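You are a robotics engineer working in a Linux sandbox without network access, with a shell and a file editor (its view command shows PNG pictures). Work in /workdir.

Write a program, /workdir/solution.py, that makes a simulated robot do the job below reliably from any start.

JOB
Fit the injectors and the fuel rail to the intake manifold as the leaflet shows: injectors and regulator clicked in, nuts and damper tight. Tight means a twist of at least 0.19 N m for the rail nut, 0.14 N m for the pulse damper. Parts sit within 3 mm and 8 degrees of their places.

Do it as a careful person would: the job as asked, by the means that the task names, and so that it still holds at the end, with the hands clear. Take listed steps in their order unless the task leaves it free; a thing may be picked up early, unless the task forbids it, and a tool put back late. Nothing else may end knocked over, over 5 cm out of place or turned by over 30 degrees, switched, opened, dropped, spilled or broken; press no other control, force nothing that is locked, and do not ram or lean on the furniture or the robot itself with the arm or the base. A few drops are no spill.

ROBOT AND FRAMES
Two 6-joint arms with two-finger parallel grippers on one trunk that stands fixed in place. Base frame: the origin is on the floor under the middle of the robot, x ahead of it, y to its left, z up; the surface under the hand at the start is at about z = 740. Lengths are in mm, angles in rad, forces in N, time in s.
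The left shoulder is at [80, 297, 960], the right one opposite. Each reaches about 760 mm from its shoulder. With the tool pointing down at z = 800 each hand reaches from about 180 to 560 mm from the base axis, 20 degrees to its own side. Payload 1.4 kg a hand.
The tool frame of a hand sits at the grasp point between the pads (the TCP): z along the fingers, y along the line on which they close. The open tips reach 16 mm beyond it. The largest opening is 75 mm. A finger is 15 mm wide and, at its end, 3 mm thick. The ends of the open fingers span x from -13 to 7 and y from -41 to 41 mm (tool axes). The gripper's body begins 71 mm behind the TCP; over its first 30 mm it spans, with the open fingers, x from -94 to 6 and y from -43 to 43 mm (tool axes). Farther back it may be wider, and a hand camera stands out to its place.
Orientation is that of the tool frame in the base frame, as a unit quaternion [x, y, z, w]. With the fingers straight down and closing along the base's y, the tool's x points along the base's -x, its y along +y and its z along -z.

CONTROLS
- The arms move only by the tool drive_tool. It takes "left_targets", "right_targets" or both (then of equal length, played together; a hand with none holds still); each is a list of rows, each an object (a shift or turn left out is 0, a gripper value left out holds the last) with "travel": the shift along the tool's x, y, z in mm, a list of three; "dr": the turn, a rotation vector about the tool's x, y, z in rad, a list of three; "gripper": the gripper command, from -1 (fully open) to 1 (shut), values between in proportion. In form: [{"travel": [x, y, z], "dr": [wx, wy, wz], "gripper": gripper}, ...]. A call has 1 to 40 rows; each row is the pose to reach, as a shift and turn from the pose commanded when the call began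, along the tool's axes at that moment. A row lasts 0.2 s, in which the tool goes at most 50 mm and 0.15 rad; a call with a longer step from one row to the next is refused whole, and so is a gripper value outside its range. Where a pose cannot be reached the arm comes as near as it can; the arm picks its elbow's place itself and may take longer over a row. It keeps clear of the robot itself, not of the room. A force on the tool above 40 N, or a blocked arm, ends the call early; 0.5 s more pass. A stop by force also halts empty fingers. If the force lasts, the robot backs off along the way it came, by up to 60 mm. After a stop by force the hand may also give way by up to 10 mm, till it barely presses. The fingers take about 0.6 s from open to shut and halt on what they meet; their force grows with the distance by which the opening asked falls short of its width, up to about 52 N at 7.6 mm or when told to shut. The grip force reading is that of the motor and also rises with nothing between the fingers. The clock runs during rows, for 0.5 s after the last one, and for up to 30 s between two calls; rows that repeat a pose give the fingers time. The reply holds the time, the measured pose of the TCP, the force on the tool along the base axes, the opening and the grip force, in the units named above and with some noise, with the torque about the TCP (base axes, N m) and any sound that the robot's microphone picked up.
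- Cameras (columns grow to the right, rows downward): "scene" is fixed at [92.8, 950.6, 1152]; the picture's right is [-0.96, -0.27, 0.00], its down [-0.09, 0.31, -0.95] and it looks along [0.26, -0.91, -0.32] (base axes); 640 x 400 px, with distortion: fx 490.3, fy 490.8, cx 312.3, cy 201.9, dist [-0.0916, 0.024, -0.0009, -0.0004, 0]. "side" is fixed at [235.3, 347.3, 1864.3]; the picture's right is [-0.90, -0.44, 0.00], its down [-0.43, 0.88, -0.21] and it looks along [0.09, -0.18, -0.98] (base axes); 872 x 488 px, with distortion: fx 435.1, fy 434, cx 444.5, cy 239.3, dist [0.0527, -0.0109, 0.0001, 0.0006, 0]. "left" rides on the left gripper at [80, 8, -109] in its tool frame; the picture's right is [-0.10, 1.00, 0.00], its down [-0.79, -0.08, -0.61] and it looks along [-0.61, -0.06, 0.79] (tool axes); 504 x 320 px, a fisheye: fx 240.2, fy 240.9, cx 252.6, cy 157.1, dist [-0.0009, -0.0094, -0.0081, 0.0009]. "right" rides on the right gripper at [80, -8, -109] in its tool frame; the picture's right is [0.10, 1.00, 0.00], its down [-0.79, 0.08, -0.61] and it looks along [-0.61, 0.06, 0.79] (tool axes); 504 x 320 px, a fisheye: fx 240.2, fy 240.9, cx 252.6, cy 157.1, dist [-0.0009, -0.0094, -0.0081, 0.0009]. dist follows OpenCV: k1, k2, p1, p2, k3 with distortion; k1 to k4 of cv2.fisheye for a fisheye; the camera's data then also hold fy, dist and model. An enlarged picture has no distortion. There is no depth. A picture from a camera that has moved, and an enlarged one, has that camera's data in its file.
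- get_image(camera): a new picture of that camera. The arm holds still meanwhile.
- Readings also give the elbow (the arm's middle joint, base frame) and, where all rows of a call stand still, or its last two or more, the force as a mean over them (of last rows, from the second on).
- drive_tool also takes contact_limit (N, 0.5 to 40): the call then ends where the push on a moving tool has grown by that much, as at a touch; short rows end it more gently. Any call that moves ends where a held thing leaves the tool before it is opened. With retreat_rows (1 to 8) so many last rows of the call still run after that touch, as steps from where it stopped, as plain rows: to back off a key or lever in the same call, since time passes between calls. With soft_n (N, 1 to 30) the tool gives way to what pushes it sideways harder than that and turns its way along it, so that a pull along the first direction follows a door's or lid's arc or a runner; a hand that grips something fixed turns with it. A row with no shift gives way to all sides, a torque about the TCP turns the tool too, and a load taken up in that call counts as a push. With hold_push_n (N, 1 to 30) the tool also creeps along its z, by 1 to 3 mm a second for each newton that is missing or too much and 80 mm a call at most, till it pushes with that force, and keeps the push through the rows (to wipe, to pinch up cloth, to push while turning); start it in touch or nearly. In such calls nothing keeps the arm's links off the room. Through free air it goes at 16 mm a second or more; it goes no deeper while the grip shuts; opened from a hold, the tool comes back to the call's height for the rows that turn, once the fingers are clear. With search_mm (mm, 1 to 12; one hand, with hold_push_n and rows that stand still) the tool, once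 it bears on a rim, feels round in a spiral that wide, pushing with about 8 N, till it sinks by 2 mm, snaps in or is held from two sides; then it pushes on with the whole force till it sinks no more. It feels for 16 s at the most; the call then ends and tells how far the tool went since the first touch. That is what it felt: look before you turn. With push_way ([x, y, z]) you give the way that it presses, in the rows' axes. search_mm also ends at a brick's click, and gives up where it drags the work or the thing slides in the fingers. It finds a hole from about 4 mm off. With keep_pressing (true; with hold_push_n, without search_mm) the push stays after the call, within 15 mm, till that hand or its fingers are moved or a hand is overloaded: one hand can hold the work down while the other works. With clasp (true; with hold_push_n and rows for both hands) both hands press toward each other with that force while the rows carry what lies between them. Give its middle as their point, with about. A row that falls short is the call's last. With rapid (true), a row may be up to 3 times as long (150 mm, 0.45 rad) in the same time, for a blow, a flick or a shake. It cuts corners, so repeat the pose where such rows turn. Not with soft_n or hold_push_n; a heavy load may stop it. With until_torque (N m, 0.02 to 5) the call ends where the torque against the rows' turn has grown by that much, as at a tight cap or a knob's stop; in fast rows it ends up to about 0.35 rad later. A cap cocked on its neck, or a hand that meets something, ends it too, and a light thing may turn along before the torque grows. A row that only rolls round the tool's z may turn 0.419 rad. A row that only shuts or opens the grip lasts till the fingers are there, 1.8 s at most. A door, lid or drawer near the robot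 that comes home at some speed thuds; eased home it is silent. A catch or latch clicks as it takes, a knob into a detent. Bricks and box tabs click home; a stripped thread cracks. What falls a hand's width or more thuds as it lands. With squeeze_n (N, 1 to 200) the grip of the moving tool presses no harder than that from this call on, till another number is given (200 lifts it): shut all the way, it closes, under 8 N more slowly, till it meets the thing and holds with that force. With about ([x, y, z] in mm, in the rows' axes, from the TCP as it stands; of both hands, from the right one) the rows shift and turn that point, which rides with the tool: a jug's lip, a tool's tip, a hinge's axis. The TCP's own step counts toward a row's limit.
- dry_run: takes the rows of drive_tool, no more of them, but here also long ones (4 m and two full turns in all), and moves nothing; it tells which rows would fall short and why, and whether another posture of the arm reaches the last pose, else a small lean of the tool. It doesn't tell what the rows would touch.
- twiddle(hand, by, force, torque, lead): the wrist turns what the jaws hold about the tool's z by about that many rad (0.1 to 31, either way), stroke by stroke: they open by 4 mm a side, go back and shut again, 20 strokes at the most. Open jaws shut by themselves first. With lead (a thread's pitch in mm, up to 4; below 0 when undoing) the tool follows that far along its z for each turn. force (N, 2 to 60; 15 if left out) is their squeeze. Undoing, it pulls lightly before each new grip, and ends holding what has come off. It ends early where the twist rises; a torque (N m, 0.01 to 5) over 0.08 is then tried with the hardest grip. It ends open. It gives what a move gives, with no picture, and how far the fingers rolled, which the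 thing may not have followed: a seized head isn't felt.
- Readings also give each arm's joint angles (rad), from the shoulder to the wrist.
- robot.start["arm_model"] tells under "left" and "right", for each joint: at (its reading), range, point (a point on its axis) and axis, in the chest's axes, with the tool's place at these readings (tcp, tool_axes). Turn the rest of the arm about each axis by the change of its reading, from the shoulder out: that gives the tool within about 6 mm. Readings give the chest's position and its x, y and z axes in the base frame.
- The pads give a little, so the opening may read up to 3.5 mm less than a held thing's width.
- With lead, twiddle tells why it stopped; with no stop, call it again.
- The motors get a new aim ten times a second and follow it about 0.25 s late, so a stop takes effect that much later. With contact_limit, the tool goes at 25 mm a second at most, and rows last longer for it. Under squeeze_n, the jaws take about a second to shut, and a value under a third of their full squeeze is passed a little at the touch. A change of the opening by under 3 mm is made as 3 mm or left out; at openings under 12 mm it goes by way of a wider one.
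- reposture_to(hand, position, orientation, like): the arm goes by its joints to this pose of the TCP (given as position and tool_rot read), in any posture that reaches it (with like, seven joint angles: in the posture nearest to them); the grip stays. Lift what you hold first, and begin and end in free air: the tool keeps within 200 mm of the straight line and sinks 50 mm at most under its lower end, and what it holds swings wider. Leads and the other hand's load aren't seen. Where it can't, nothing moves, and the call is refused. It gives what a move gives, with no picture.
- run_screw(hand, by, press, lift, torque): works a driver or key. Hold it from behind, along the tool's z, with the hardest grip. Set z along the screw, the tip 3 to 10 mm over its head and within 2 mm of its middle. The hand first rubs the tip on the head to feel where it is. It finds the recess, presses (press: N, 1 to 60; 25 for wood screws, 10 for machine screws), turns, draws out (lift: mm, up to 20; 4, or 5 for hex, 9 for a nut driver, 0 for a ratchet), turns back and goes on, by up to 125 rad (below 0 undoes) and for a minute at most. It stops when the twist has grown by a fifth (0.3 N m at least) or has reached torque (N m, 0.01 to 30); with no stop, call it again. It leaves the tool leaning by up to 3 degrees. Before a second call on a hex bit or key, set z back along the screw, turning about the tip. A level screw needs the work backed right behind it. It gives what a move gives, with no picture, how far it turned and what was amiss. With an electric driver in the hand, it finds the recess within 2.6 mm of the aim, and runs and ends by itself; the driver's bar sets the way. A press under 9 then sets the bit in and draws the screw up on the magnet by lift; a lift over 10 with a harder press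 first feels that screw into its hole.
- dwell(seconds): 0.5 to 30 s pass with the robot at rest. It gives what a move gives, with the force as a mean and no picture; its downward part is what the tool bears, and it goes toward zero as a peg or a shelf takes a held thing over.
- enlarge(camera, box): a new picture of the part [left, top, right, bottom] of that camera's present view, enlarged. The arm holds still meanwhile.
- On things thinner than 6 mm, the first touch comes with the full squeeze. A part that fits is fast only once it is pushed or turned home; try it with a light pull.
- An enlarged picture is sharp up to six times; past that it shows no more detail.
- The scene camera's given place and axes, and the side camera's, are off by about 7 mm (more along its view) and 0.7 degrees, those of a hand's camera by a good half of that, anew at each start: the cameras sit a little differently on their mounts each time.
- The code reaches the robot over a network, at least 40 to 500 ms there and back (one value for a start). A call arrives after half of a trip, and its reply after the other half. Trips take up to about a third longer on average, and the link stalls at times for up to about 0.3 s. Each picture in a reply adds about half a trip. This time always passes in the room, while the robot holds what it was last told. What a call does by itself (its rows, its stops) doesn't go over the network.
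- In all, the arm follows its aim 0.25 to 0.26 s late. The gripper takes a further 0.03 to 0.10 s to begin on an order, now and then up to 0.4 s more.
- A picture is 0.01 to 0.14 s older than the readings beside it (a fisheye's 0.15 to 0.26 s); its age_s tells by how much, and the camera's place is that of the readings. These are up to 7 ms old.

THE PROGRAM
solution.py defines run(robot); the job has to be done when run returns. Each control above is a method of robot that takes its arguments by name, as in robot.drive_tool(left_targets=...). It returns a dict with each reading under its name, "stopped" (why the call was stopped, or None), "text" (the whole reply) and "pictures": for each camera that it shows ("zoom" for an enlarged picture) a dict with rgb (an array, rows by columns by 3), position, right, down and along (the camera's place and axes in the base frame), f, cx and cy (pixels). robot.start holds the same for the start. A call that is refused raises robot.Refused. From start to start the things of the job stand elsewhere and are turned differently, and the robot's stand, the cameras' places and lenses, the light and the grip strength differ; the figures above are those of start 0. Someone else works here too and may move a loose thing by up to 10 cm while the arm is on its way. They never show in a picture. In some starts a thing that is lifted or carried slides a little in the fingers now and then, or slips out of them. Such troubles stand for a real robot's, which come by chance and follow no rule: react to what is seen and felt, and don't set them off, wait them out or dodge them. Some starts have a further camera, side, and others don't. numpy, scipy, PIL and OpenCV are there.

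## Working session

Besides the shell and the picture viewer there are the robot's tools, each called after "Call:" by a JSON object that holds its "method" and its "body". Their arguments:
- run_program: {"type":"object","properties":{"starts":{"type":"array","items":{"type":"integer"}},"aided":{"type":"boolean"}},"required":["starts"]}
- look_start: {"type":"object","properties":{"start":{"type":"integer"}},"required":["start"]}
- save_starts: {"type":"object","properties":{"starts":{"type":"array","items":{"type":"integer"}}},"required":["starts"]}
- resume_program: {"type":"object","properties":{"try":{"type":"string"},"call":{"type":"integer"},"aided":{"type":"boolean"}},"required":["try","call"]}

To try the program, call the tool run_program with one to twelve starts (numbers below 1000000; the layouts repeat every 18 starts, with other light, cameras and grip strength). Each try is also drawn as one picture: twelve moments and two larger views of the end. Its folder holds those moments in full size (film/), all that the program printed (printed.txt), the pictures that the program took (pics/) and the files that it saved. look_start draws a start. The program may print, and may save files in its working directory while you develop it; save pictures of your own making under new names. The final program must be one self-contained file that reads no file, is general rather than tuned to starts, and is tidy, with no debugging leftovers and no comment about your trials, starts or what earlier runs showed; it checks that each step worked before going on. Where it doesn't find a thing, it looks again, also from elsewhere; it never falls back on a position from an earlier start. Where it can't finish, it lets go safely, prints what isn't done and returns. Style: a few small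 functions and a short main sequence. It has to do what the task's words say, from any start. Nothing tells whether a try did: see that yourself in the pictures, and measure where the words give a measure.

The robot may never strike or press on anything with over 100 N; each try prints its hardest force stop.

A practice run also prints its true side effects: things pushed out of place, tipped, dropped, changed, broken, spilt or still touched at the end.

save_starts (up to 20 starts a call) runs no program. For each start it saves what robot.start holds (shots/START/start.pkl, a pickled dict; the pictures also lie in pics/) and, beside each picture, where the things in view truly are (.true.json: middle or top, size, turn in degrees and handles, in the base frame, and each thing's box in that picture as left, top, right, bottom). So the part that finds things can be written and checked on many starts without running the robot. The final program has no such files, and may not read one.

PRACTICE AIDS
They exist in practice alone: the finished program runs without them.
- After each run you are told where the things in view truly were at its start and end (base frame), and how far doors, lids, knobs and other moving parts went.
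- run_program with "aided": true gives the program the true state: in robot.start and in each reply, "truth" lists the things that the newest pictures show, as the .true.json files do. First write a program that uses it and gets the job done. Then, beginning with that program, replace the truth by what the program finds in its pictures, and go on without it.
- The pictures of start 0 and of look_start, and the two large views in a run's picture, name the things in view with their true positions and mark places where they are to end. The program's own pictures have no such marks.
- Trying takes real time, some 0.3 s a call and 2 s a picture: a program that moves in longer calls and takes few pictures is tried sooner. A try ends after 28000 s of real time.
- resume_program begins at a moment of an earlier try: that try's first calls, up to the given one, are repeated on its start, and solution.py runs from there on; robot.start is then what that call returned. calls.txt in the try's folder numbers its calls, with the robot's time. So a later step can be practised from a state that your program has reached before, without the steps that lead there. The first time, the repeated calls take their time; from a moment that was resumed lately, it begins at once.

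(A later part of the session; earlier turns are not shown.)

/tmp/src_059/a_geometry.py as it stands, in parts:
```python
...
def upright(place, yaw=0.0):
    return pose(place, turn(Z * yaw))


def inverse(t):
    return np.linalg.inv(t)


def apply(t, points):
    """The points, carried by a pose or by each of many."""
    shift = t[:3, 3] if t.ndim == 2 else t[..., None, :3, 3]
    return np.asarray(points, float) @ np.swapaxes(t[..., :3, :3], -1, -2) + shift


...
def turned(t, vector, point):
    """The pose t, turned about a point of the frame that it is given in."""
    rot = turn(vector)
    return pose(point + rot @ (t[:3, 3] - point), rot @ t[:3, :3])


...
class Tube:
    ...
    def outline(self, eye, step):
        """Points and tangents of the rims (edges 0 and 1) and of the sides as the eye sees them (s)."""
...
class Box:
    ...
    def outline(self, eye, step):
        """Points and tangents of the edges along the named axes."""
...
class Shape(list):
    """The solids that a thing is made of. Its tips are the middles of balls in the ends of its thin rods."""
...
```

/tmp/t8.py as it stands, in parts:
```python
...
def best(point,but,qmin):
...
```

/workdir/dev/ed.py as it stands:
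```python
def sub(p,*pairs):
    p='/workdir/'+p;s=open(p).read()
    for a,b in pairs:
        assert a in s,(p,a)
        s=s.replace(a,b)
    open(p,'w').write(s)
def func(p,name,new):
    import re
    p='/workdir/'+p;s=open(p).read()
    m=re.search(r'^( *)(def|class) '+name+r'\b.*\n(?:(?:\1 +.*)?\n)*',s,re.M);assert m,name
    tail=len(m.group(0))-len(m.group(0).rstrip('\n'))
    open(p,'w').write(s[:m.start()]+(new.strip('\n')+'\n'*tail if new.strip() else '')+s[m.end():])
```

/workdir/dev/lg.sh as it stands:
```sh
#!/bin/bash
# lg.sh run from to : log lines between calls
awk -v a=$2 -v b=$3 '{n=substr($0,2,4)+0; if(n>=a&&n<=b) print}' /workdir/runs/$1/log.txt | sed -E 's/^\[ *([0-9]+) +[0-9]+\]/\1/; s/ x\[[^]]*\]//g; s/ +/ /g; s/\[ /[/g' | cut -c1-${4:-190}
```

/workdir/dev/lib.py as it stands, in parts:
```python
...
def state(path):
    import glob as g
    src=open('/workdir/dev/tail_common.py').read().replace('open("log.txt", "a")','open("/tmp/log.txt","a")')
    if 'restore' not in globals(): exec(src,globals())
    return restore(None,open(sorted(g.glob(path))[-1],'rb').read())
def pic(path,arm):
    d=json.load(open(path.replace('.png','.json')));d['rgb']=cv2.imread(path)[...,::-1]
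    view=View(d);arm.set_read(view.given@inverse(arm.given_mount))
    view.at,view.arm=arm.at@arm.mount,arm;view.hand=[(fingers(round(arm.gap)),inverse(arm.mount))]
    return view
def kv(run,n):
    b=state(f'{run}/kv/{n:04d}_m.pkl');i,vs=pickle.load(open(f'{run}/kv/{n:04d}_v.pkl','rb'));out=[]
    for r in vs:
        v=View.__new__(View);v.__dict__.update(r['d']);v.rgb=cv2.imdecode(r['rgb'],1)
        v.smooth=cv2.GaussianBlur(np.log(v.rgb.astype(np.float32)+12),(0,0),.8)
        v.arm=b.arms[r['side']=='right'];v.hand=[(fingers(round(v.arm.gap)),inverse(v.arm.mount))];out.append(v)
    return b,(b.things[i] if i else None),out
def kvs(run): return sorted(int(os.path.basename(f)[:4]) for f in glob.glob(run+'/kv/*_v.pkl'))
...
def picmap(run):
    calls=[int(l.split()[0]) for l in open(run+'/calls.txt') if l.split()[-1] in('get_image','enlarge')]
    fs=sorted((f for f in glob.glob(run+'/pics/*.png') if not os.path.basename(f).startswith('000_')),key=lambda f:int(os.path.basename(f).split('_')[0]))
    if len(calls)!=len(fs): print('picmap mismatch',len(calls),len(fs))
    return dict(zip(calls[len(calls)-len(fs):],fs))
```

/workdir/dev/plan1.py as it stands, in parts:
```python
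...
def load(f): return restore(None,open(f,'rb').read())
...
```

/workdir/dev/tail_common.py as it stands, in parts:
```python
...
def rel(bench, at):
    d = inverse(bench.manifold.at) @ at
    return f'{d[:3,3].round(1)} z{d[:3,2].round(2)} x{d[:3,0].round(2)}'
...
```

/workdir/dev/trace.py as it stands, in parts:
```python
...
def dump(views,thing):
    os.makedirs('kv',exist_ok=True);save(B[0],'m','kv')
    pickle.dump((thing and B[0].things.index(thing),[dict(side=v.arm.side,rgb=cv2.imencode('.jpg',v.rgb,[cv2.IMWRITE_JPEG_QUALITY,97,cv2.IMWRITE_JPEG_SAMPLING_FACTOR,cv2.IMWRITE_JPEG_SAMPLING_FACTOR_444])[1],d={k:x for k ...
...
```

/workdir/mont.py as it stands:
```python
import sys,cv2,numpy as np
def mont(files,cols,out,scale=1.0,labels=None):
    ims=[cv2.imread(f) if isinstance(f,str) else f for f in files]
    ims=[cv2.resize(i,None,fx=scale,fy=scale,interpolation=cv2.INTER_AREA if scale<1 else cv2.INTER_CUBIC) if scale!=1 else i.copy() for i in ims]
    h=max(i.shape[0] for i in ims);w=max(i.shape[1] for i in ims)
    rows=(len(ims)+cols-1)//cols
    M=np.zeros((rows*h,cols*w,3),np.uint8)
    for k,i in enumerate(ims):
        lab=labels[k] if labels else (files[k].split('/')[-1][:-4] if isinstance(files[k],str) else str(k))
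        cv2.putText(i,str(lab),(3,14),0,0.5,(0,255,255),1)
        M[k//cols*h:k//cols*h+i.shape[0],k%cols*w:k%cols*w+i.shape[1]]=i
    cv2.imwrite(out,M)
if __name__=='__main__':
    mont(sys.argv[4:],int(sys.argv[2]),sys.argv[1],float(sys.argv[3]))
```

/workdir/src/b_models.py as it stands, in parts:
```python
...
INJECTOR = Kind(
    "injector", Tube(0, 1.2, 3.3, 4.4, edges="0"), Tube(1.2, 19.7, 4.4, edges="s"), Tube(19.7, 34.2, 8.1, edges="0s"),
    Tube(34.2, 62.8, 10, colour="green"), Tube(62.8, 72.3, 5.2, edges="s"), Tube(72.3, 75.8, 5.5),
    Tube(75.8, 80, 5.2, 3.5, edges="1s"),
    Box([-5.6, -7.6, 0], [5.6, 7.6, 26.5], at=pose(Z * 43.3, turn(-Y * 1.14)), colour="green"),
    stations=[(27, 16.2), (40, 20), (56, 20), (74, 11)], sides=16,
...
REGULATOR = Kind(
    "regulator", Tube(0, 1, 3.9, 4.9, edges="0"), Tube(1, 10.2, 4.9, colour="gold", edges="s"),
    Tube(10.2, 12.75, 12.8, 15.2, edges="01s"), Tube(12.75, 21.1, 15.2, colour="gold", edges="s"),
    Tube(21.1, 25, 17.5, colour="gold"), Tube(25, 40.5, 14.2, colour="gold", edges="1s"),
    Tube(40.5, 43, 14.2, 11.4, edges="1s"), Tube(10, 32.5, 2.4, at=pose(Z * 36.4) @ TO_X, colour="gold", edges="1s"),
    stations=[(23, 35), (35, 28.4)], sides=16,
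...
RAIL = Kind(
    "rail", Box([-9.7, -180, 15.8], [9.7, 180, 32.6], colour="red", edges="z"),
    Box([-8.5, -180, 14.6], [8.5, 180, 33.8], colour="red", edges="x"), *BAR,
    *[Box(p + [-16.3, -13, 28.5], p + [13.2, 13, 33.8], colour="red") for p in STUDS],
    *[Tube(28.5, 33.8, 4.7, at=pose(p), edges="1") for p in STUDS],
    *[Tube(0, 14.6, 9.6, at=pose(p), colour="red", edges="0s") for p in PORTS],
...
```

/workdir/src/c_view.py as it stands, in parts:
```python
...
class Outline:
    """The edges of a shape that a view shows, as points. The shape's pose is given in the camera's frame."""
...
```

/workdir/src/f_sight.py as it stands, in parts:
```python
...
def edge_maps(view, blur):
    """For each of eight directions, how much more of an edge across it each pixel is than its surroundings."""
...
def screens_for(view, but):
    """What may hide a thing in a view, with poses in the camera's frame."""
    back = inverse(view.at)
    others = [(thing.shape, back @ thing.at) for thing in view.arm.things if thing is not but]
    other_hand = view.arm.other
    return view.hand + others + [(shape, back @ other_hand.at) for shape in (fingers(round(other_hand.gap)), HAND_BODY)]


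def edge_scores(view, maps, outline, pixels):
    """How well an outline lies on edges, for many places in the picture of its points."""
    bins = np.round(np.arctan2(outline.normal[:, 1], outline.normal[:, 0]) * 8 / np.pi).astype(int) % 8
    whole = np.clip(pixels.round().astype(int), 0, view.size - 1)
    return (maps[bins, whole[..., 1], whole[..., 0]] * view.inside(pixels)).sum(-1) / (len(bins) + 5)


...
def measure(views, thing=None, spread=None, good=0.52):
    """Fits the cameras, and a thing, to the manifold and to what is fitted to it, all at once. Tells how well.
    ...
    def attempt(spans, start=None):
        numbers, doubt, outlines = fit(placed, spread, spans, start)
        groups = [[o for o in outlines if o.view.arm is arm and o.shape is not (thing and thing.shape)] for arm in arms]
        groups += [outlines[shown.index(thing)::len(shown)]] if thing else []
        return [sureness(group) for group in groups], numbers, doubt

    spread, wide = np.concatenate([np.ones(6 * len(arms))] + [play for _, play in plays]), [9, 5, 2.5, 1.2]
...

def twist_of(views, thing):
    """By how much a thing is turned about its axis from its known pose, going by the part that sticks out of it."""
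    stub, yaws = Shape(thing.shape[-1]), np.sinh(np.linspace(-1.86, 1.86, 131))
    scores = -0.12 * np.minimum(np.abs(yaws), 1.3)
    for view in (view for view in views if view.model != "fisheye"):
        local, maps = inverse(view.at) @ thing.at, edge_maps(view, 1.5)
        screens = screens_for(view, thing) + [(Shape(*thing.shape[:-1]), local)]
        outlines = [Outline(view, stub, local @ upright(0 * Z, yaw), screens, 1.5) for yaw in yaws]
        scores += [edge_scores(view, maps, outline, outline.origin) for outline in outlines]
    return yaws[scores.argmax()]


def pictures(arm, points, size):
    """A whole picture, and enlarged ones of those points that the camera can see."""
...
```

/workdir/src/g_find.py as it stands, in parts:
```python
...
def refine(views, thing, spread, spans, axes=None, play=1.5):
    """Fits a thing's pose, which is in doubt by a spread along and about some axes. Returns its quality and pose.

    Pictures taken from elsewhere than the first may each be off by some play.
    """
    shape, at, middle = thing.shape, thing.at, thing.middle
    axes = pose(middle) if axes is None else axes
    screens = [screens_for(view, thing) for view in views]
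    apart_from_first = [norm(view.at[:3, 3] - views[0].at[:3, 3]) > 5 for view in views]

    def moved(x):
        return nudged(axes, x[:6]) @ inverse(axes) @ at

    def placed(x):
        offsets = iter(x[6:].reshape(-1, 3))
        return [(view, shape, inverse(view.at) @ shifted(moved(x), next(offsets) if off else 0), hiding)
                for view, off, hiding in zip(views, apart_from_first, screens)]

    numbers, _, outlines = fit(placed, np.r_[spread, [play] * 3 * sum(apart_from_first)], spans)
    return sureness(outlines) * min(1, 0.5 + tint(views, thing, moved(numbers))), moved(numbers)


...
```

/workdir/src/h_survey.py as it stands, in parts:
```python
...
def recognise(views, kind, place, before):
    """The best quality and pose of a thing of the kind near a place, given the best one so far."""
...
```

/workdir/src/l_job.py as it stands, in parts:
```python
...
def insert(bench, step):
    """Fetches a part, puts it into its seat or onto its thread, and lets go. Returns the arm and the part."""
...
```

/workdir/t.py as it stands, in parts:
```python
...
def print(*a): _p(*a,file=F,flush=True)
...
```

```bash
cd /workdir; dev/lg.sh 060_start79 1700 1900 170 | head -70; dev/lg.sh 060_start76 2140 2345 170 | head -60; dev/lg.sh 060_start83 1880 1970 170 | grep -v tighten | head -40
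```

```text
1702 gripped r F [0.7 0.1 -0.2] gap 34.8 [-39.9 -430.4 13.1]
1705 hold right 0.63 [0.1 0.4 -1.1 -0.4 -0.2 3.7] gap 34.8
1708 hold right 0.64 [-0.1 -1.3 -0.3 -1.1 -0.1 -1.3] gap 34.8
1708 grip left regulator h35 t0.90 [-145. -28.7 201.6] z[-0.95 -0.23 -0.23]
1713 look left regulator 0.24 moved [-0.5 -0.5 -4.1] [-145.3 -29.3 197.3] z[-0.95 -0.23 -0.22]
1713 TROUBLE there is no room to grip the regulator so <grip <hand_over <fetch <insert <fit_part <fit_next <persist
1721 recovered None
1724 hold right 0.65 [-0.1 -0.3 -0.1 0.1 0.2 -0.8] gap 34.8
1724 grip left regulator h35 t0.90 [-103.2 -97.1 222.1] z[0.15 0.95 -0.27]
1728 look left regulator 0.58 moved [-1.6 0.8 0.1] [-104.8 -96.1 222.4] z[0.14 0.95 -0.28]
1733 look left regulator 0.54 moved [-0.1 -0.3 -0.1] [-105.3 -96.3 222.5] z[0.14 0.95 -0.29]
1736 gripped l F [0.2 0.6 -0.1] gap 26.4 [-100.5 -63.4 212.3]
1742 hold left 0.65 [-1. 0.1 0.5 0.2 0.6 0. ] gap 26.4
1752 measure 0.59 1.5s l[0.6 1.3 -0.6] r[-2.2 -1.4 1.7] hold[0.4 -0.1 -0.2 -0.1 -0.1 1. ] [-1.5 -159.5 158.2] z[0.01 -0. 1. ]
1762 measure 0.55 2.1s l[-0.2 -0.3 -0.8] r[0.1 0.3 -0.2] hold[0.2 -0. -0. 0. -0. -2.1] [-1.3 -159.7 151.1] z[0. -0.01 1. ]
1773 measure 0.58 2.1s l[-0.3 -0.5 -0.1] r[0.1 -0.1 -0. ] hold[-0.1 0. 0. -0.1 -0. 3.5] [-1.6 -158.7 148.8] z[0.01 -0. 1. ]
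1773 TWIST 0.6
1779 measure 0.58 2.9s l[0.5 -0.1 -0.1] r[0.1 -0.1 -0.1] hold[-0.1 0.1 0. 0.1 -0.1 -7.3] [-1.4 -158.4 148.7] z[0.02 -0.01 1. ]
1779 TWIST 0.14
1785 measure 0.59 2.5s l[0.2 -0.1 0. ] r[0. 0. 0.1] hold[-0. 0. 0. 0. -0.1 -4.1] [-1.5 -158.3 148.9] z[0.02 -0.01 1. ]
1785 TWIST -0.54
1785 TROUBLE the regulator is not where it was <sight_load <line_up <enter <insert <fit_part <fit_next <persist
1793 PUT_AWAY left
1795 push3 l F [-1.3 0.1 5.4] gap 26.4 load [-161.3 201.4 28.3] z[-0. -1. 0.05]
1799 recovered None
1799 LOOK_FOR regulator [313.16 226.46 762.29]
1809 inspect regulator [313. 226. 752.] 0.69 [-174. 199.4 19.5] z[-0.58 -0.78 -0.24]
1809 grip left regulator h23 t2.10 [-174. 199.4 23.5] z[-0.58 -0.78 -0.24]
1813 look left regulator 0.69 moved [-1.4 0.2 -1.3] [-175.4 199.6 22.5] z[-0.58 -0.78 -0.24]
1817 look left regulator 0.69 moved [-0.1 -0.1 0.2] [-175.6 199.5 22.7] z[-0.58 -0.78 -0.24]
1822 gripped l F [1.9 0. 0.5] gap 34.5 [-188.5 181.1 17.6]
1825 hold left 0.65 [0.3 -0.4 -0.1 0.3 0.2 -0. ] gap 34.5
1828 hold left 0.66 [-0. -0.1 0.1 -0.1 -0.1 0.3] gap 34.5
1828 grip right regulator h35 t0.30 [-18. 45.6 329.8] z[-0.37 -0.93 -0.06]
1833 look right regulator 0.66 moved [-1.1 3.7 1.5] [-18.7 49.3 330.7] z[-0.39 -0.92 -0.04]
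1837 look right regulator 0.65 moved [1. -1.4 -0.2] [-18. 47.9 330.4] z[-0.38 -0.92 -0.04]
1843 gripped r F [-0.7 0.1 -0.2] gap 26.4 [-31.5 15.7 329.5]
1848 hold right 0.56 [-1.2 0.8 0.5 0.6 -0.8 -0.1] gap 26.4
1858 measure 0.58 1.5s r[1.5 0.6 2.8] l[0.6 4.5 3.6] hold[-0.3 -0.1 0.2 -0.2 0.9 0.4] [2.2 -159.8 161.9] z[0.01 -0.01 1. ]
1866 measure 0.59 1.7s r[0.4 -1.5 -0.5] l[0.6 0.6 -0.1] hold[-0.4 0. -0.1 -0.1 0.4 1.1] [1. -160.2 152.4] z[-0.01 -0.01 1. ]
1875 measure 0.59 2.1s r[0.3 0.2 0.3] l[0.4 0.4 0.3] hold[-0.4 -0.5 -0.2 -0.6 0.1 0.4] [0.1 -159.4 150.9] z[0.01 -0. 1. ]
1882 measure 0.59 2.9s r[0.1 -0.3 0.5] l[0.1 0. 0.1] hold[-0.1 -0.2 0. -0.1 0.2 0.2] [0.6 -159.2 150.7] z[0. -0. 1.]
1885 push4 r F [3. 1.5 5.3] gap 26.4 load [1.1 -159.5 140. ] z[0. -0. 1.]
1886 press9 r F [3.3 2. 4.9] gap 26.4 load [1.1 -158.9 140. ] z[0. -0. 1.]
1887 push3 r F [1.6 1. 3.8] gap 26.4 load [1.1 -158.9 139.9] z[0. -0. 1.]
1888 !! drive_tool None {} ['heard: snap']
1888 press23 r F [-3.2 -0.6 -0.7] gap 26.4 load [1.5 -158.8 138.4] z[0. -0.01 1. ]
1899 measure 0.61 2.3s r[-2.7 2. -0.8] l[-3.3 5.7 3.5] [0. -160.1 139.7] z[-0.01 0. 1. ]
1899 seated True true [475.0, -118.0, 902.0] -91.0 0
1899 FITTED regulator 2491s cpu 276s mem 359M
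1900 grip right damper h20 t0.00 [-86.6 -348.2 27.3] z[0.01 0.01 1. ]
2146 recovered None
2149 hold right 0.68 [-0.1 -0.1 -0.1 -0.1 0.2 -0.1] gap 34.6
2149 grip left regulator h35 t0.90 [-115. 116. 222.8] z[-0.97 -0.14 -0.18]
2154 look left regulator 0.60 moved [-0.3 -1. -1. ] [-115.3 115.5 221.8] z[-0.97 -0.17 -0.18]
2158 look left regulator 0.61 moved [-0.2 0.5 0.3] [-115.5 116. 222. ] z[-0.97 -0.17 -0.17]
2163 gripped l F [-0.4 1.7 -0.2] gap 26.6 [-149.5 110.3 215.1]
2168 hold left 0.66 [-0.5 -0.1 -0.2 -0.2 1.6 -0.1] gap 26.6
2178 measure 0.43 5.6s l[0.4 2.4 -1.3] r[-1.8 -3.9 1.3] hold[2.6 0.6 -2.8 -0.5 -0.7 -2.2] [-0.1 -162.3 150.1] z[0.02 0.02 1. ]
2186 measure 0.43 6.3s l[0.5 0.7 0.3] r[-0.1 0.9 0.2] hold[0.2 0. -0.1 0.1 0.2 -1.4] [0.9 -164. 154.4] z[0.01 0.02 1. ]
2195 measure 0.44 5.8s l[-0.1 -0.2 0.3] r[-0.4 -0. 0.5] hold[-0.2 -0. 0. 0.1 0.2 0.2] [0.3 -159.2 151. ] z[-0.01 0.01 1. ]
2206 measure 0.45 5.3s l[-0.1 0.1 -0.3] r[0.1 0.2 0.1] hold[-0.1 -0.1 -0. -0.2 0.3 1.1] [-0.9 -159.2 149.6] z[0. 0. 1.]
2208 push4 l F [-1.5 1.9 3.3] gap 26.2 load [3.3 -165.8 134.1] z[-0.02 0.03 1. ]
2209 press9 l F [-5. 4.7 0.8] gap 26.2 load [5.4 -166.6 133.9] z[-0.03 0.04 1. ]
2210 push3 l F [1.3 -0.3 5. ] gap 26.2 load [6.2 -167.8 133.6] z[-0.04 0.04 1. ]
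2213 !! drive_tool None {} ['heard: pop']
2222 measure 0.24 6.4s l[0. 0. 0.] r[0. 0. 0.] hold[-0. 0. 0. -0. 0. 0.] [0.2 -157.3 153.5] z[0. -0.01 1. ]
2224 hold left 0.60 [-0.8 -0.1 0.5 0.5 -0.6 0.2] gap 26.2
2231 measure 0.24 5.2s l[0. 0. 0.] r[0. 0. 0.] hold[0. 0. 0. 0. -0. -0.] [0.2 -156.4 154.2] z[-0. 0. 1.]
2233 hold left 0.62 [-0.3 -0.1 0.2 0.2 -0.4 0.1] gap 26.2
2240 measure 0.23 5.3s l[0. 0. 0.] r[0. 0. 0.] hold[-0. -0. 0. 0. 0. 0.] [0.1 -156.1 154.5] z[-0.01 0.01 1. ]
2242 hold left 0.63 [-0.2 -0. 0.1 0.2 -0.3 -0. ] gap 26.2
2243 TROUBLE the regulator is not where it was <sight_load <line_up <enter <insert <fit_part <fit_next <persist
2251 PUT_AWAY left
2253 push3 l F [0. 1.2 4.6] gap 26.2 load [-175.6 153.5 26.4] z[0.5 0.87 0.05]
2257 recovered None
2257 LOOK_FOR regulator [305.86 118.79 761.06]
2271 inspect regulator [306. 119. 752.] 0.57 [-177. 156.3 7.7] z[0.47 0.83 0.31]
2271 grip left regulator h23 t1.50 [-177. 156.3 10.8] z[0.47 0.83 0.31]
2275 look left regulator 0.68 moved [-0.9 -2.5 -3.2] [-178. 153.9 8. ] z[0.48 0.83 0.29]
2279 look left regulator 0.67 moved [0.6 0.7 0.4] [-177.3 154.5 8.5] z[0.48 0.83 0.29]
2285 gripped l F [-1.3 0.4 -0.3] gap 34.4 [-166.1 173.9 14.5]
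2288 hold left 0.67 [-1.4 -1.1 -2.1 -0.2 0.5 0.2] gap 34.4
2292 hold left 0.68 [0.1 -0.1 -0.1 -0.2 -0.2 -0.3] gap 34.4
2292 grip right regulator h35 t0.30 [8. 80. 250.7] z[-0.62 -0.73 0.29]
2296 look right regulator 0.70 moved [-1.6 0.9 1.2] [6.6 80.6 250.9] z[-0.62 -0.72 0.32]
2302 look right regulator 0.70 moved [0.5 -1.5 0.5] [7.1 79.1 251.6] z[-0.62 -0.72 0.32]
2304 gripped r F [0.4 0. -0.6] gap 26.6 [-15.2 54.6 261.8]
2309 hold right 0.66 [-0.1 0.1 0.3 -0.6 -0.7 -0.9] gap 26.6
2318 measure 0.17 6.4s r[0. 0. 0.] l[0. 0. 0.] hold[-0. 0. 0. 0. 0. -0.] [0.1 -156.8 158.6] z[0. -0. 1.]
2320 hold right 0.61 [0.1 -0.5 0.1 -0.6 -0. 0.1] gap 26.6
2327 measure 0.21 6.7s r[0. 0. 0.] l[0. 0. 0.] hold[0. -0. 0. 0. -0. 0.] [-0.7 -156.9 158.5] z[0.01 -0. 1. ]
2329 hold right 0.62 [0. -0.1 0. -0.1 -0. 0.1] gap 26.6
2336 measure 0.23 6.9s r[0. 0. 0.] l[0. 0. 0.] hold[0. -0. 0. -0. 0. -0.] [-0.6 -156.9 158.4] z[0.01 -0. 1. ]
2338 hold right 0.63 [0.1 -0. 0.1 0. -0. 0. ] gap 26.4
2339 TROUBLE the regulator is not where it was <sight_load <line_up <enter <insert <fit_part <fit_next <persist
1883 measure 0.68 0.4s l[-0.5 0.6 -2. ] [0.2 161. 143.9] z[0. 0.01 1. ]
1886 swing 3.14 False [0.2 159.9 163.5] Mz 0.08 gap 30.0 z 143.6 true [426.0, 260.0, 899.0] 143.0 0
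1891 swing 3.14 False [-0.1 160.9 162.3] Mz 0.04 gap 30.3 z 143.0 true [426.0, 260.0, 898.0] -37.0 0
1896 swing 3.14 False [0.2 160.3 161.6] Mz 0.06 gap 30.3 z 142.3 true [426.0, 260.0, 898.0] 144.0 0
1901 swing 3.14 False [-0.2 160.4 161. ] Mz 0.07 gap 30.3 z 141.7 true [426.0, 260.0, 897.0] -36.0 0
1906 measure 0.66 0.4s l[0. 0.1 0.2] [-0. 161.1 141.3] z[-0. 0.01 1. ]
1909 swing 3.14 False [-0.3 160.8 160.9] Mz 0.06 gap 30.3 z 141.1 true [426.0, 260.0, 896.0] 144.0 0
1914 !! drive_tool stopped in row 21 (left hand): the torque grew by the amount asked; the commanded pose is now the measured one {} ['stopped in row 21 (left hand): the 
1914 swing 3.14 True [0.3 161.1 159.9] Mz -0.14 gap 30.3 z 140.5 true [426.0, 260.0, 896.0] 40.0 0
1936 measure 0.64 1.3s l[-0.6 -0.2 0.3] r[-3.9 -1.7 2.3] [-0.5 160.4 142.3] z[-0.02 -0.01 1. ]
1936 seated False true [426.0, 260.0, 896.0] 22.0 0
1936 TROUBLE the damper does not sit in its place <fit_part <fit_next <persist
1944 recovered None
1944 strokes left 0.85 ('t0.00', array([-4.71, -7.85]))
1944 strokes right -1.03 ('t1.20', array([-4.97, -6.02]))
1949 measure 0.68 0.4s l[-0.9 2. -0.8] [-0.5 160.2 141.9] z[-0. 0.01 1. ]
1952 !! drive_tool stopped in row 2 (left hand): the torque grew by the amount asked; the commanded pose is now the measured one {} ['stopped in row 2 (left hand): the to
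1952 swing 3.14 True [0.4 162.2 163.4] Mz -0.14 gap 30.6 z 142.3 true [426.0, 260.0, 896.0] 23.0 0
1965 measure 0.66 0.8s l[-0.3 -1.8 -1.2] r[-1.5 1.2 -0.8] [-0.3 160.1 140.4] z[-0.01 0. 1. ]
1965 seated True true [426.0, 260.0, 896.0] 22.0 0
1965 FITTED damper 3167s cpu 339s mem 349M
1968 LEFT []
```

```bash
cd /workdir; python3 mont.py /tmp/m.png 4 0.6 runs/060_start79/ov/{1752,1762,1773,1779,1785,1882}_m*; cat > /tmp/a.py <<'E'
exec(open('dev/lib.py').read())
for n in (1752,1762,1773,1779,1785):
    b,th,vs=kv('runs/060_start79',n)
    q=measure(vs,th);print(n,round(q,2),rel(b,th.at),twist_of(vs,th),[twist_of([v],th) for v in vs if v.model!='fisheye'])
E
OMP_NUM_THREADS=1 python3 /tmp/a.py
```

```text
1752 0.47 [  -1.5 -159.5  158.1] z[ 0.01 -0.01  1.  ] x[ 0.02 -1.   -0.01] -0.028619290013328018 [np.float64(0.6377481291267595), np.float64(-0.028619290013328018)]
1762 0.49 [  -1.4 -159.6  151.1] z[ 0.01 -0.01  1.  ] x[-0.04 -1.   -0.01] 0.028619290013327796 [np.float64(0.6719532601879031), np.float64(0.028619290013327796)]
1773 0.46 [  -1.6 -158.7  148.8] z[ 0.01 -0.    1.  ] x[ 0.06 -1.   -0.01] 0.0 [np.float64(0.6040652475297301), np.float64(0.0)]
1779 0.48 [  -1.4 -158.4  148.7] z[ 0.02 -0.01  1.  ] x[ 0.5  -0.86 -0.02] 0.143565577727956 [np.float64(0.143565577727956), np.float64(-0.47401050315494275)]
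1785 0.5 [  -1.4 -158.3  148.8] z[ 0.02 -0.01  1.  ] x[ 0.51 -0.86 -0.02] 0.1147116374735628 [np.float64(0.1147116374735628), np.float64(-0.47401050315494275)]
```

View /tmp/m.png

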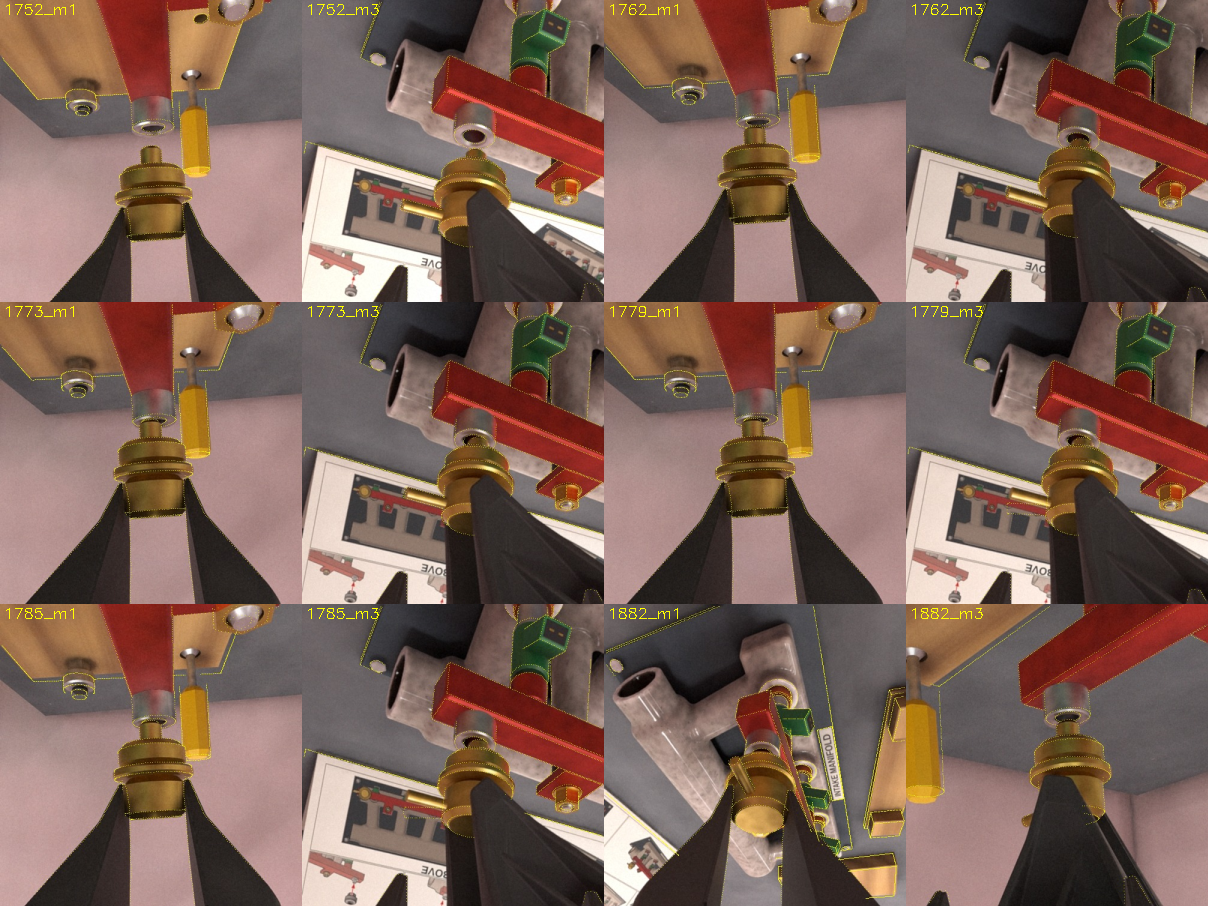

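```bash
cd /workdir; cat > /tmp/a.py <<'E'
exec(open('dev/lib.py').read())
import sys
def table(views,thing):
    stub, yaws = Shape(thing.shape[-1]), np.sinh(np.linspace(-1.86, 1.86, 131));out=[]
    for view in (view for view in views if view.model != "fisheye"):
        local, maps = inverse(view.at) @ thing.at, edge_maps(view, 1.5)
        screens = screens_for(view, thing) + [(Shape(*thing.shape[:-1]), local)]
        outlines = [Outline(view, stub, local @ upright(0 * Z, yaw), screens, 1.5) for yaw in yaws]
        out.append([(edge_scores(view, maps, o, o.origin),len(o.origin)) for o in outlines])
    return np.array(out)
res=[]
for run in sys.argv[2:]:
    for n in kvs(run):
        b,th,vs=kv(run,n)
        if th is None or th.kind not in (INJECTOR,REGULATOR) or not th.arm: continue
        if th.kind is REGULATOR and '76' in run: continue
        q=measure(vs,th,good=0.3)
        if q>0.38: res.append((run,n,th.kind.name,q,table(vs,th)))
pickle.dump(res,open(sys.argv[1],'wb'))
E
cat > /tmp/b.py <<'E'
exec(open('dev/lib.py').read())
s0=sureness
def s1(outlines):
    sure = np.concatenate([outline.sure for outline in outlines])
    return sure.sum() / (len(sure) + 8)
for run in ('runs/060_start79','runs/060_start86'):
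  ns=kvs(run)
  for n in ns[len(ns)//2::4]:
    out=[]
    for sureness in (s0,s1):
        b,th,vs=kv(run,n);out.append(round(measure(vs,th),2))
    print(run,n,th and th.kind.name,out)
E
export OMP_NUM_THREADS=1; (time python3 /tmp/a.py /tmp/t1.pkl runs/060_start{79,82,83,85,81,86,76} runs/061_start74) 2>&1 | tail -4 & python3 /tmp/b.py; wait
```

```text
runs/060_start79 1061 spacer [np.float64(0.64), np.float64(0.64)]
runs/060_start79 1124 spacer [np.float64(0.65), np.float64(0.65)]
runs/060_start79 1170 spacer [np.float64(0.61), np.float64(0.61)]
runs/060_start79 1233 rail [np.float64(0.53), np.float64(0.53)]
runs/060_start79 1294 nut [np.float64(0.61), np.float64(0.61)]
runs/060_start79 1427 nut [np.float64(0.59), np.float64(0.63)]
runs/060_start79 1487 nut [np.float64(0.59), np.float64(0.61)]
runs/060_start79 1535 nut [np.float64(0.58), np.float64(0.62)]
runs/060_start79 1582 nut [np.float64(0.61), np.float64(0.62)]
runs/060_start79 1653 nut [np.float64(0.66), np.float64(0.67)]
runs/060_start79 1773 regulator [np.float64(0.46), np.float64(0.58)]
runs/060_start79 1866 regulator [np.float64(0.55), np.float64(0.59)]
runs/060_start79 1925 damper [np.float64(0.64), np.float64(0.64)]
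runs/060_start79 1988 damper [np.float64(0.6), np.float64(0.6)]
runs/060_start86 871 spacer [np.float64(0.66), np.float64(0.66)]
runs/060_start86 936 rail [np.float64(0.55), np.float64(0.55)]
runs/060_start86 989 rail [np.float64(0.58), np.float64(0.58)]
runs/060_start86 1041 nut [np.float64(0.59), np.float64(0.6)]
runs/060_start86 1111 nut [np.float64(0.57), np.float64(0.58)]
runs/060_start86 1202 nut [np.float64(0.63), np.float64(0.63)]
runs/060_start86 1246 nut [np.float64(0.64), np.float64(0.64)]
runs/060_start86 1379 nut [np.float64(0.6), np.float64(0.62)]
runs/060_start86 1483 regulator [np.float64(0.56), np.float64(0.61)]
runs/060_start86 1545 damper [np.float64(0.68), np.float64(0.68)]
runs/060_start86 1606 damper [np.float64(0.56), np.float64(0.59)]
runs/060_start86 1683 damper [np.float64(0.61), np.float64(0.64)]
Still running in the background as job /tmp/bash_jobs.1000/58f72dcce2ba (pid 7177).
```

```bash
cd /workdir; cat > /tmp/e.py <<'E'
import sys;sys.path.insert(0,'dev')
from ed import *
func('src/f_sight.py','sureness','''def sureness(outlines, strict=False):
    """The share of the outlines' points that lie on edges; if strict, of those that tell how a thing is turned."""
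    sure = np.concatenate([outline.sure[outline.telling] if strict else outline.sure for outline in outlines])
    return sure.sum() / (len(sure) + 8)
''')
sub('src/f_sight.py',('''        groups += [outlines[shown.index(thing)::len(shown)]] if thing else []
        return [sureness(group) for group in groups], numbers, doubt
''','''        own = [sureness(outlines[shown.index(thing)::len(shown)], True)] if thing else []
        return [sureness(group) for group in groups] + own, numbers, doubt
'''))
sub('src/g_find.py',('return sureness(outlines) * min','return sureness(outlines, True) * min'))
E
python3 /tmp/e.py; sleep 100; cat /tmp/bash_jobs.1000/58f72dcce2ba/stdout | tail -5; ls -la /tmp/t1.pkl
```

```text
runs/060_start86 1683 damper [np.float64(0.61), np.float64(0.64)]

real	10m32.657s
user	10m25.909s
sys	0m0.388s
-rw-r--r-- 1 agent agent 703305 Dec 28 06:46 /tmp/t1.pkl
```

```bash
cd /workdir; cat > /tmp/c.py <<'E'
import pickle,numpy as np
res=pickle.load(open('/tmp/t1.pkl','rb'));yaws=np.sinh(np.linspace(-1.86,1.86,131));print(len(res))
for run,n,k,q,t in res:
    s,c=t[...,0],t[...,1];h=np.minimum(abs(yaws),1.3)
    old=yaws[(s.sum(0)-0.12*h).argmax()]
    out=[yaws[((s*(c+5)).sum(0)/(c.sum(0)+a)-b*h).argmax()] for a,b in ((15,0.06),(30,0.05),(60,0.04))]
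    if max(map(abs,[old]+out))>0.05: print(run[-7:],n,k,f'{q:.2f}',c[:,65],np.round(old,2),np.round(out,2))
E
python3 /tmp/c.py
```

```text
165
start79 1779 regulator 0.48 [ 0. 30.] 0.14 [-0.47 -0.47 -0.47]
start79 1785 regulator 0.50 [ 0. 30.] 0.11 [-0.47 -0.47 -0.47]
start81 610 injector 0.48 [62. 72.] 1.22 [1.22 1.22 1.22]
start81 621 injector 0.47 [62. 72.] 1.22 [1.22 1.22 1.22]
start81 641 injector 0.48 [62. 70.] 1.27 [1.27 1.27 1.27]
start81 649 injector 0.48 [61. 70.] 1.27 [1.27 1.27 1.27]
start81 714 injector 0.44 [71. 76.] 1.05 [1.05 1.05 1.05]
start81 720 injector 0.52 [51. 77.] 0.11 [0.09 0.09 0.09]
start86 741 injector 0.58 [72. 72.] -0.06 [-0.06 -0.06 -0.06]
start74 1269 injector 0.47 [73. 71.] -0.64 [-0.64 -0.64 -0.64]
```

```bash
cd /workdir; cat > /tmp/e.py <<'E'
import sys;sys.path.insert(0,'dev')
from ed import *
func('src/f_sight.py','twist_of','''def twist_of(views, thing):
    """By how much a thing is turned about its axis from its known pose, going by the part that sticks out of it."""
    stub, yaws = Shape(thing.shape[-1]), np.sinh(np.linspace(-1.86, 1.86, 131))
    scores, weights = 0, 20
    for view in (view for view in views if view.model != "fisheye"):
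        local, maps = inverse(view.at) @ thing.at, edge_maps(view, 1.5)
        screens = screens_for(view, thing) + [(Shape(*thing.shape[:-1]), local)]
        outlines = [Outline(view, stub, local @ upright(0 * Z, yaw), screens, 1.5) for yaw in yaws]
        weight = np.array([len(outline.points) + 5 for outline in outlines])
        scores += weight * [edge_scores(view, maps, outline, outline.origin) for outline in outlines]
        weights += weight
    return yaws[(scores / weights - 0.05 * np.minimum(np.abs(yaws), 1.3)).argmax()]
''')
E
python3 /tmp/e.py; cat > /tmp/a.py <<'E'
exec(open('dev/lib.py').read())
for r,n in (('060_start79',1773),('060_start79',1779),('061_start74',1269),('060_start79',1233)):
    b,th,vs=kv('runs/'+r,n)
    q=measure(vs,th);print(n,round(q,2),twist_of(vs,th) if th.kind is not RAIL else '')
run='runs/061_start74';pm=picmap(run)
b=state(run+'/st/1169_trouble.pkl')
b.things[:]=[t for t in b.things if t.kind is not INJECTOR or t.fitted]
for calls in ([c for c in pm if 1179<c<=1188],[c for c in pm if 1188<c<=1196]):
    views=[];best=(0,None);place=np.array([528,237,752.])
    for c in calls:
        b.arms[0].gap=75
        views.insert(0,pic(pm[c],b.arms[0]));best=recognise(views,INJECTOR,place,best);place=apply(best[1],INJECTOR.paint).mean(0)
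        print(c,f'{best[0]:.2f}',rel(b,best[1]))
E
OMP_NUM_THREADS=1 python3 /tmp/a.py; cat dev/full.py; ./build.sh dev/trace.py dev/full.py; free -m; du -sh runs; df -h /workdir | tail -1
```

```text
1773 0.58 0.0
1779 0.58 -0.47401050315494275
1269 0.47 -0.6377481291267597
1233 0.53 
picmap mismatch 397 255
1181 0.57 [ -8.1 176.3  24.8] z[-0.95  0.04 -0.3 ] x[-0.09 -0.98  0.18]
1185 0.58 [ -8.7 176.2  23.8] z[-0.97  0.03 -0.23] x[ 0.13 -0.77 -0.62]
1188 0.58 [ -8.7 176.   23.5] z[-0.97  0.03 -0.23] x[ 0.12 -0.77 -0.62]
1189 0.44 [ -8.1 155.7   3.1] z[-0.97  0.26 -0.  ] x[-0.21 -0.78 -0.59]
1192 0.56 [ -8.  174.6  22.4] z[-0.97  0.03 -0.23] x[ 0.12 -0.78 -0.61]
1196 0.56 [ -8.8 175.2  23.3] z[-0.97  0.03 -0.23] x[ 0.12 -0.77 -0.62]
def body(b):
    try:
        if 'BLOB' not in globals(): persist(b,get_bearings);persist(b,survey)
        work(b)
    except Trouble as t: log('GAVE UP',t);print('GAVE UP',t)
    clear_hands(b);log('LEFT',[s.kind.name for s in steps_left(b)])
2576 solution.py
               total        used        free      shared  buff/cache   available
Mem:            3984         414        3189          13         674        3569
Swap:              0           0           0
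8.8G	runs
/dev/vda        252G   11G   71G  13% /
```

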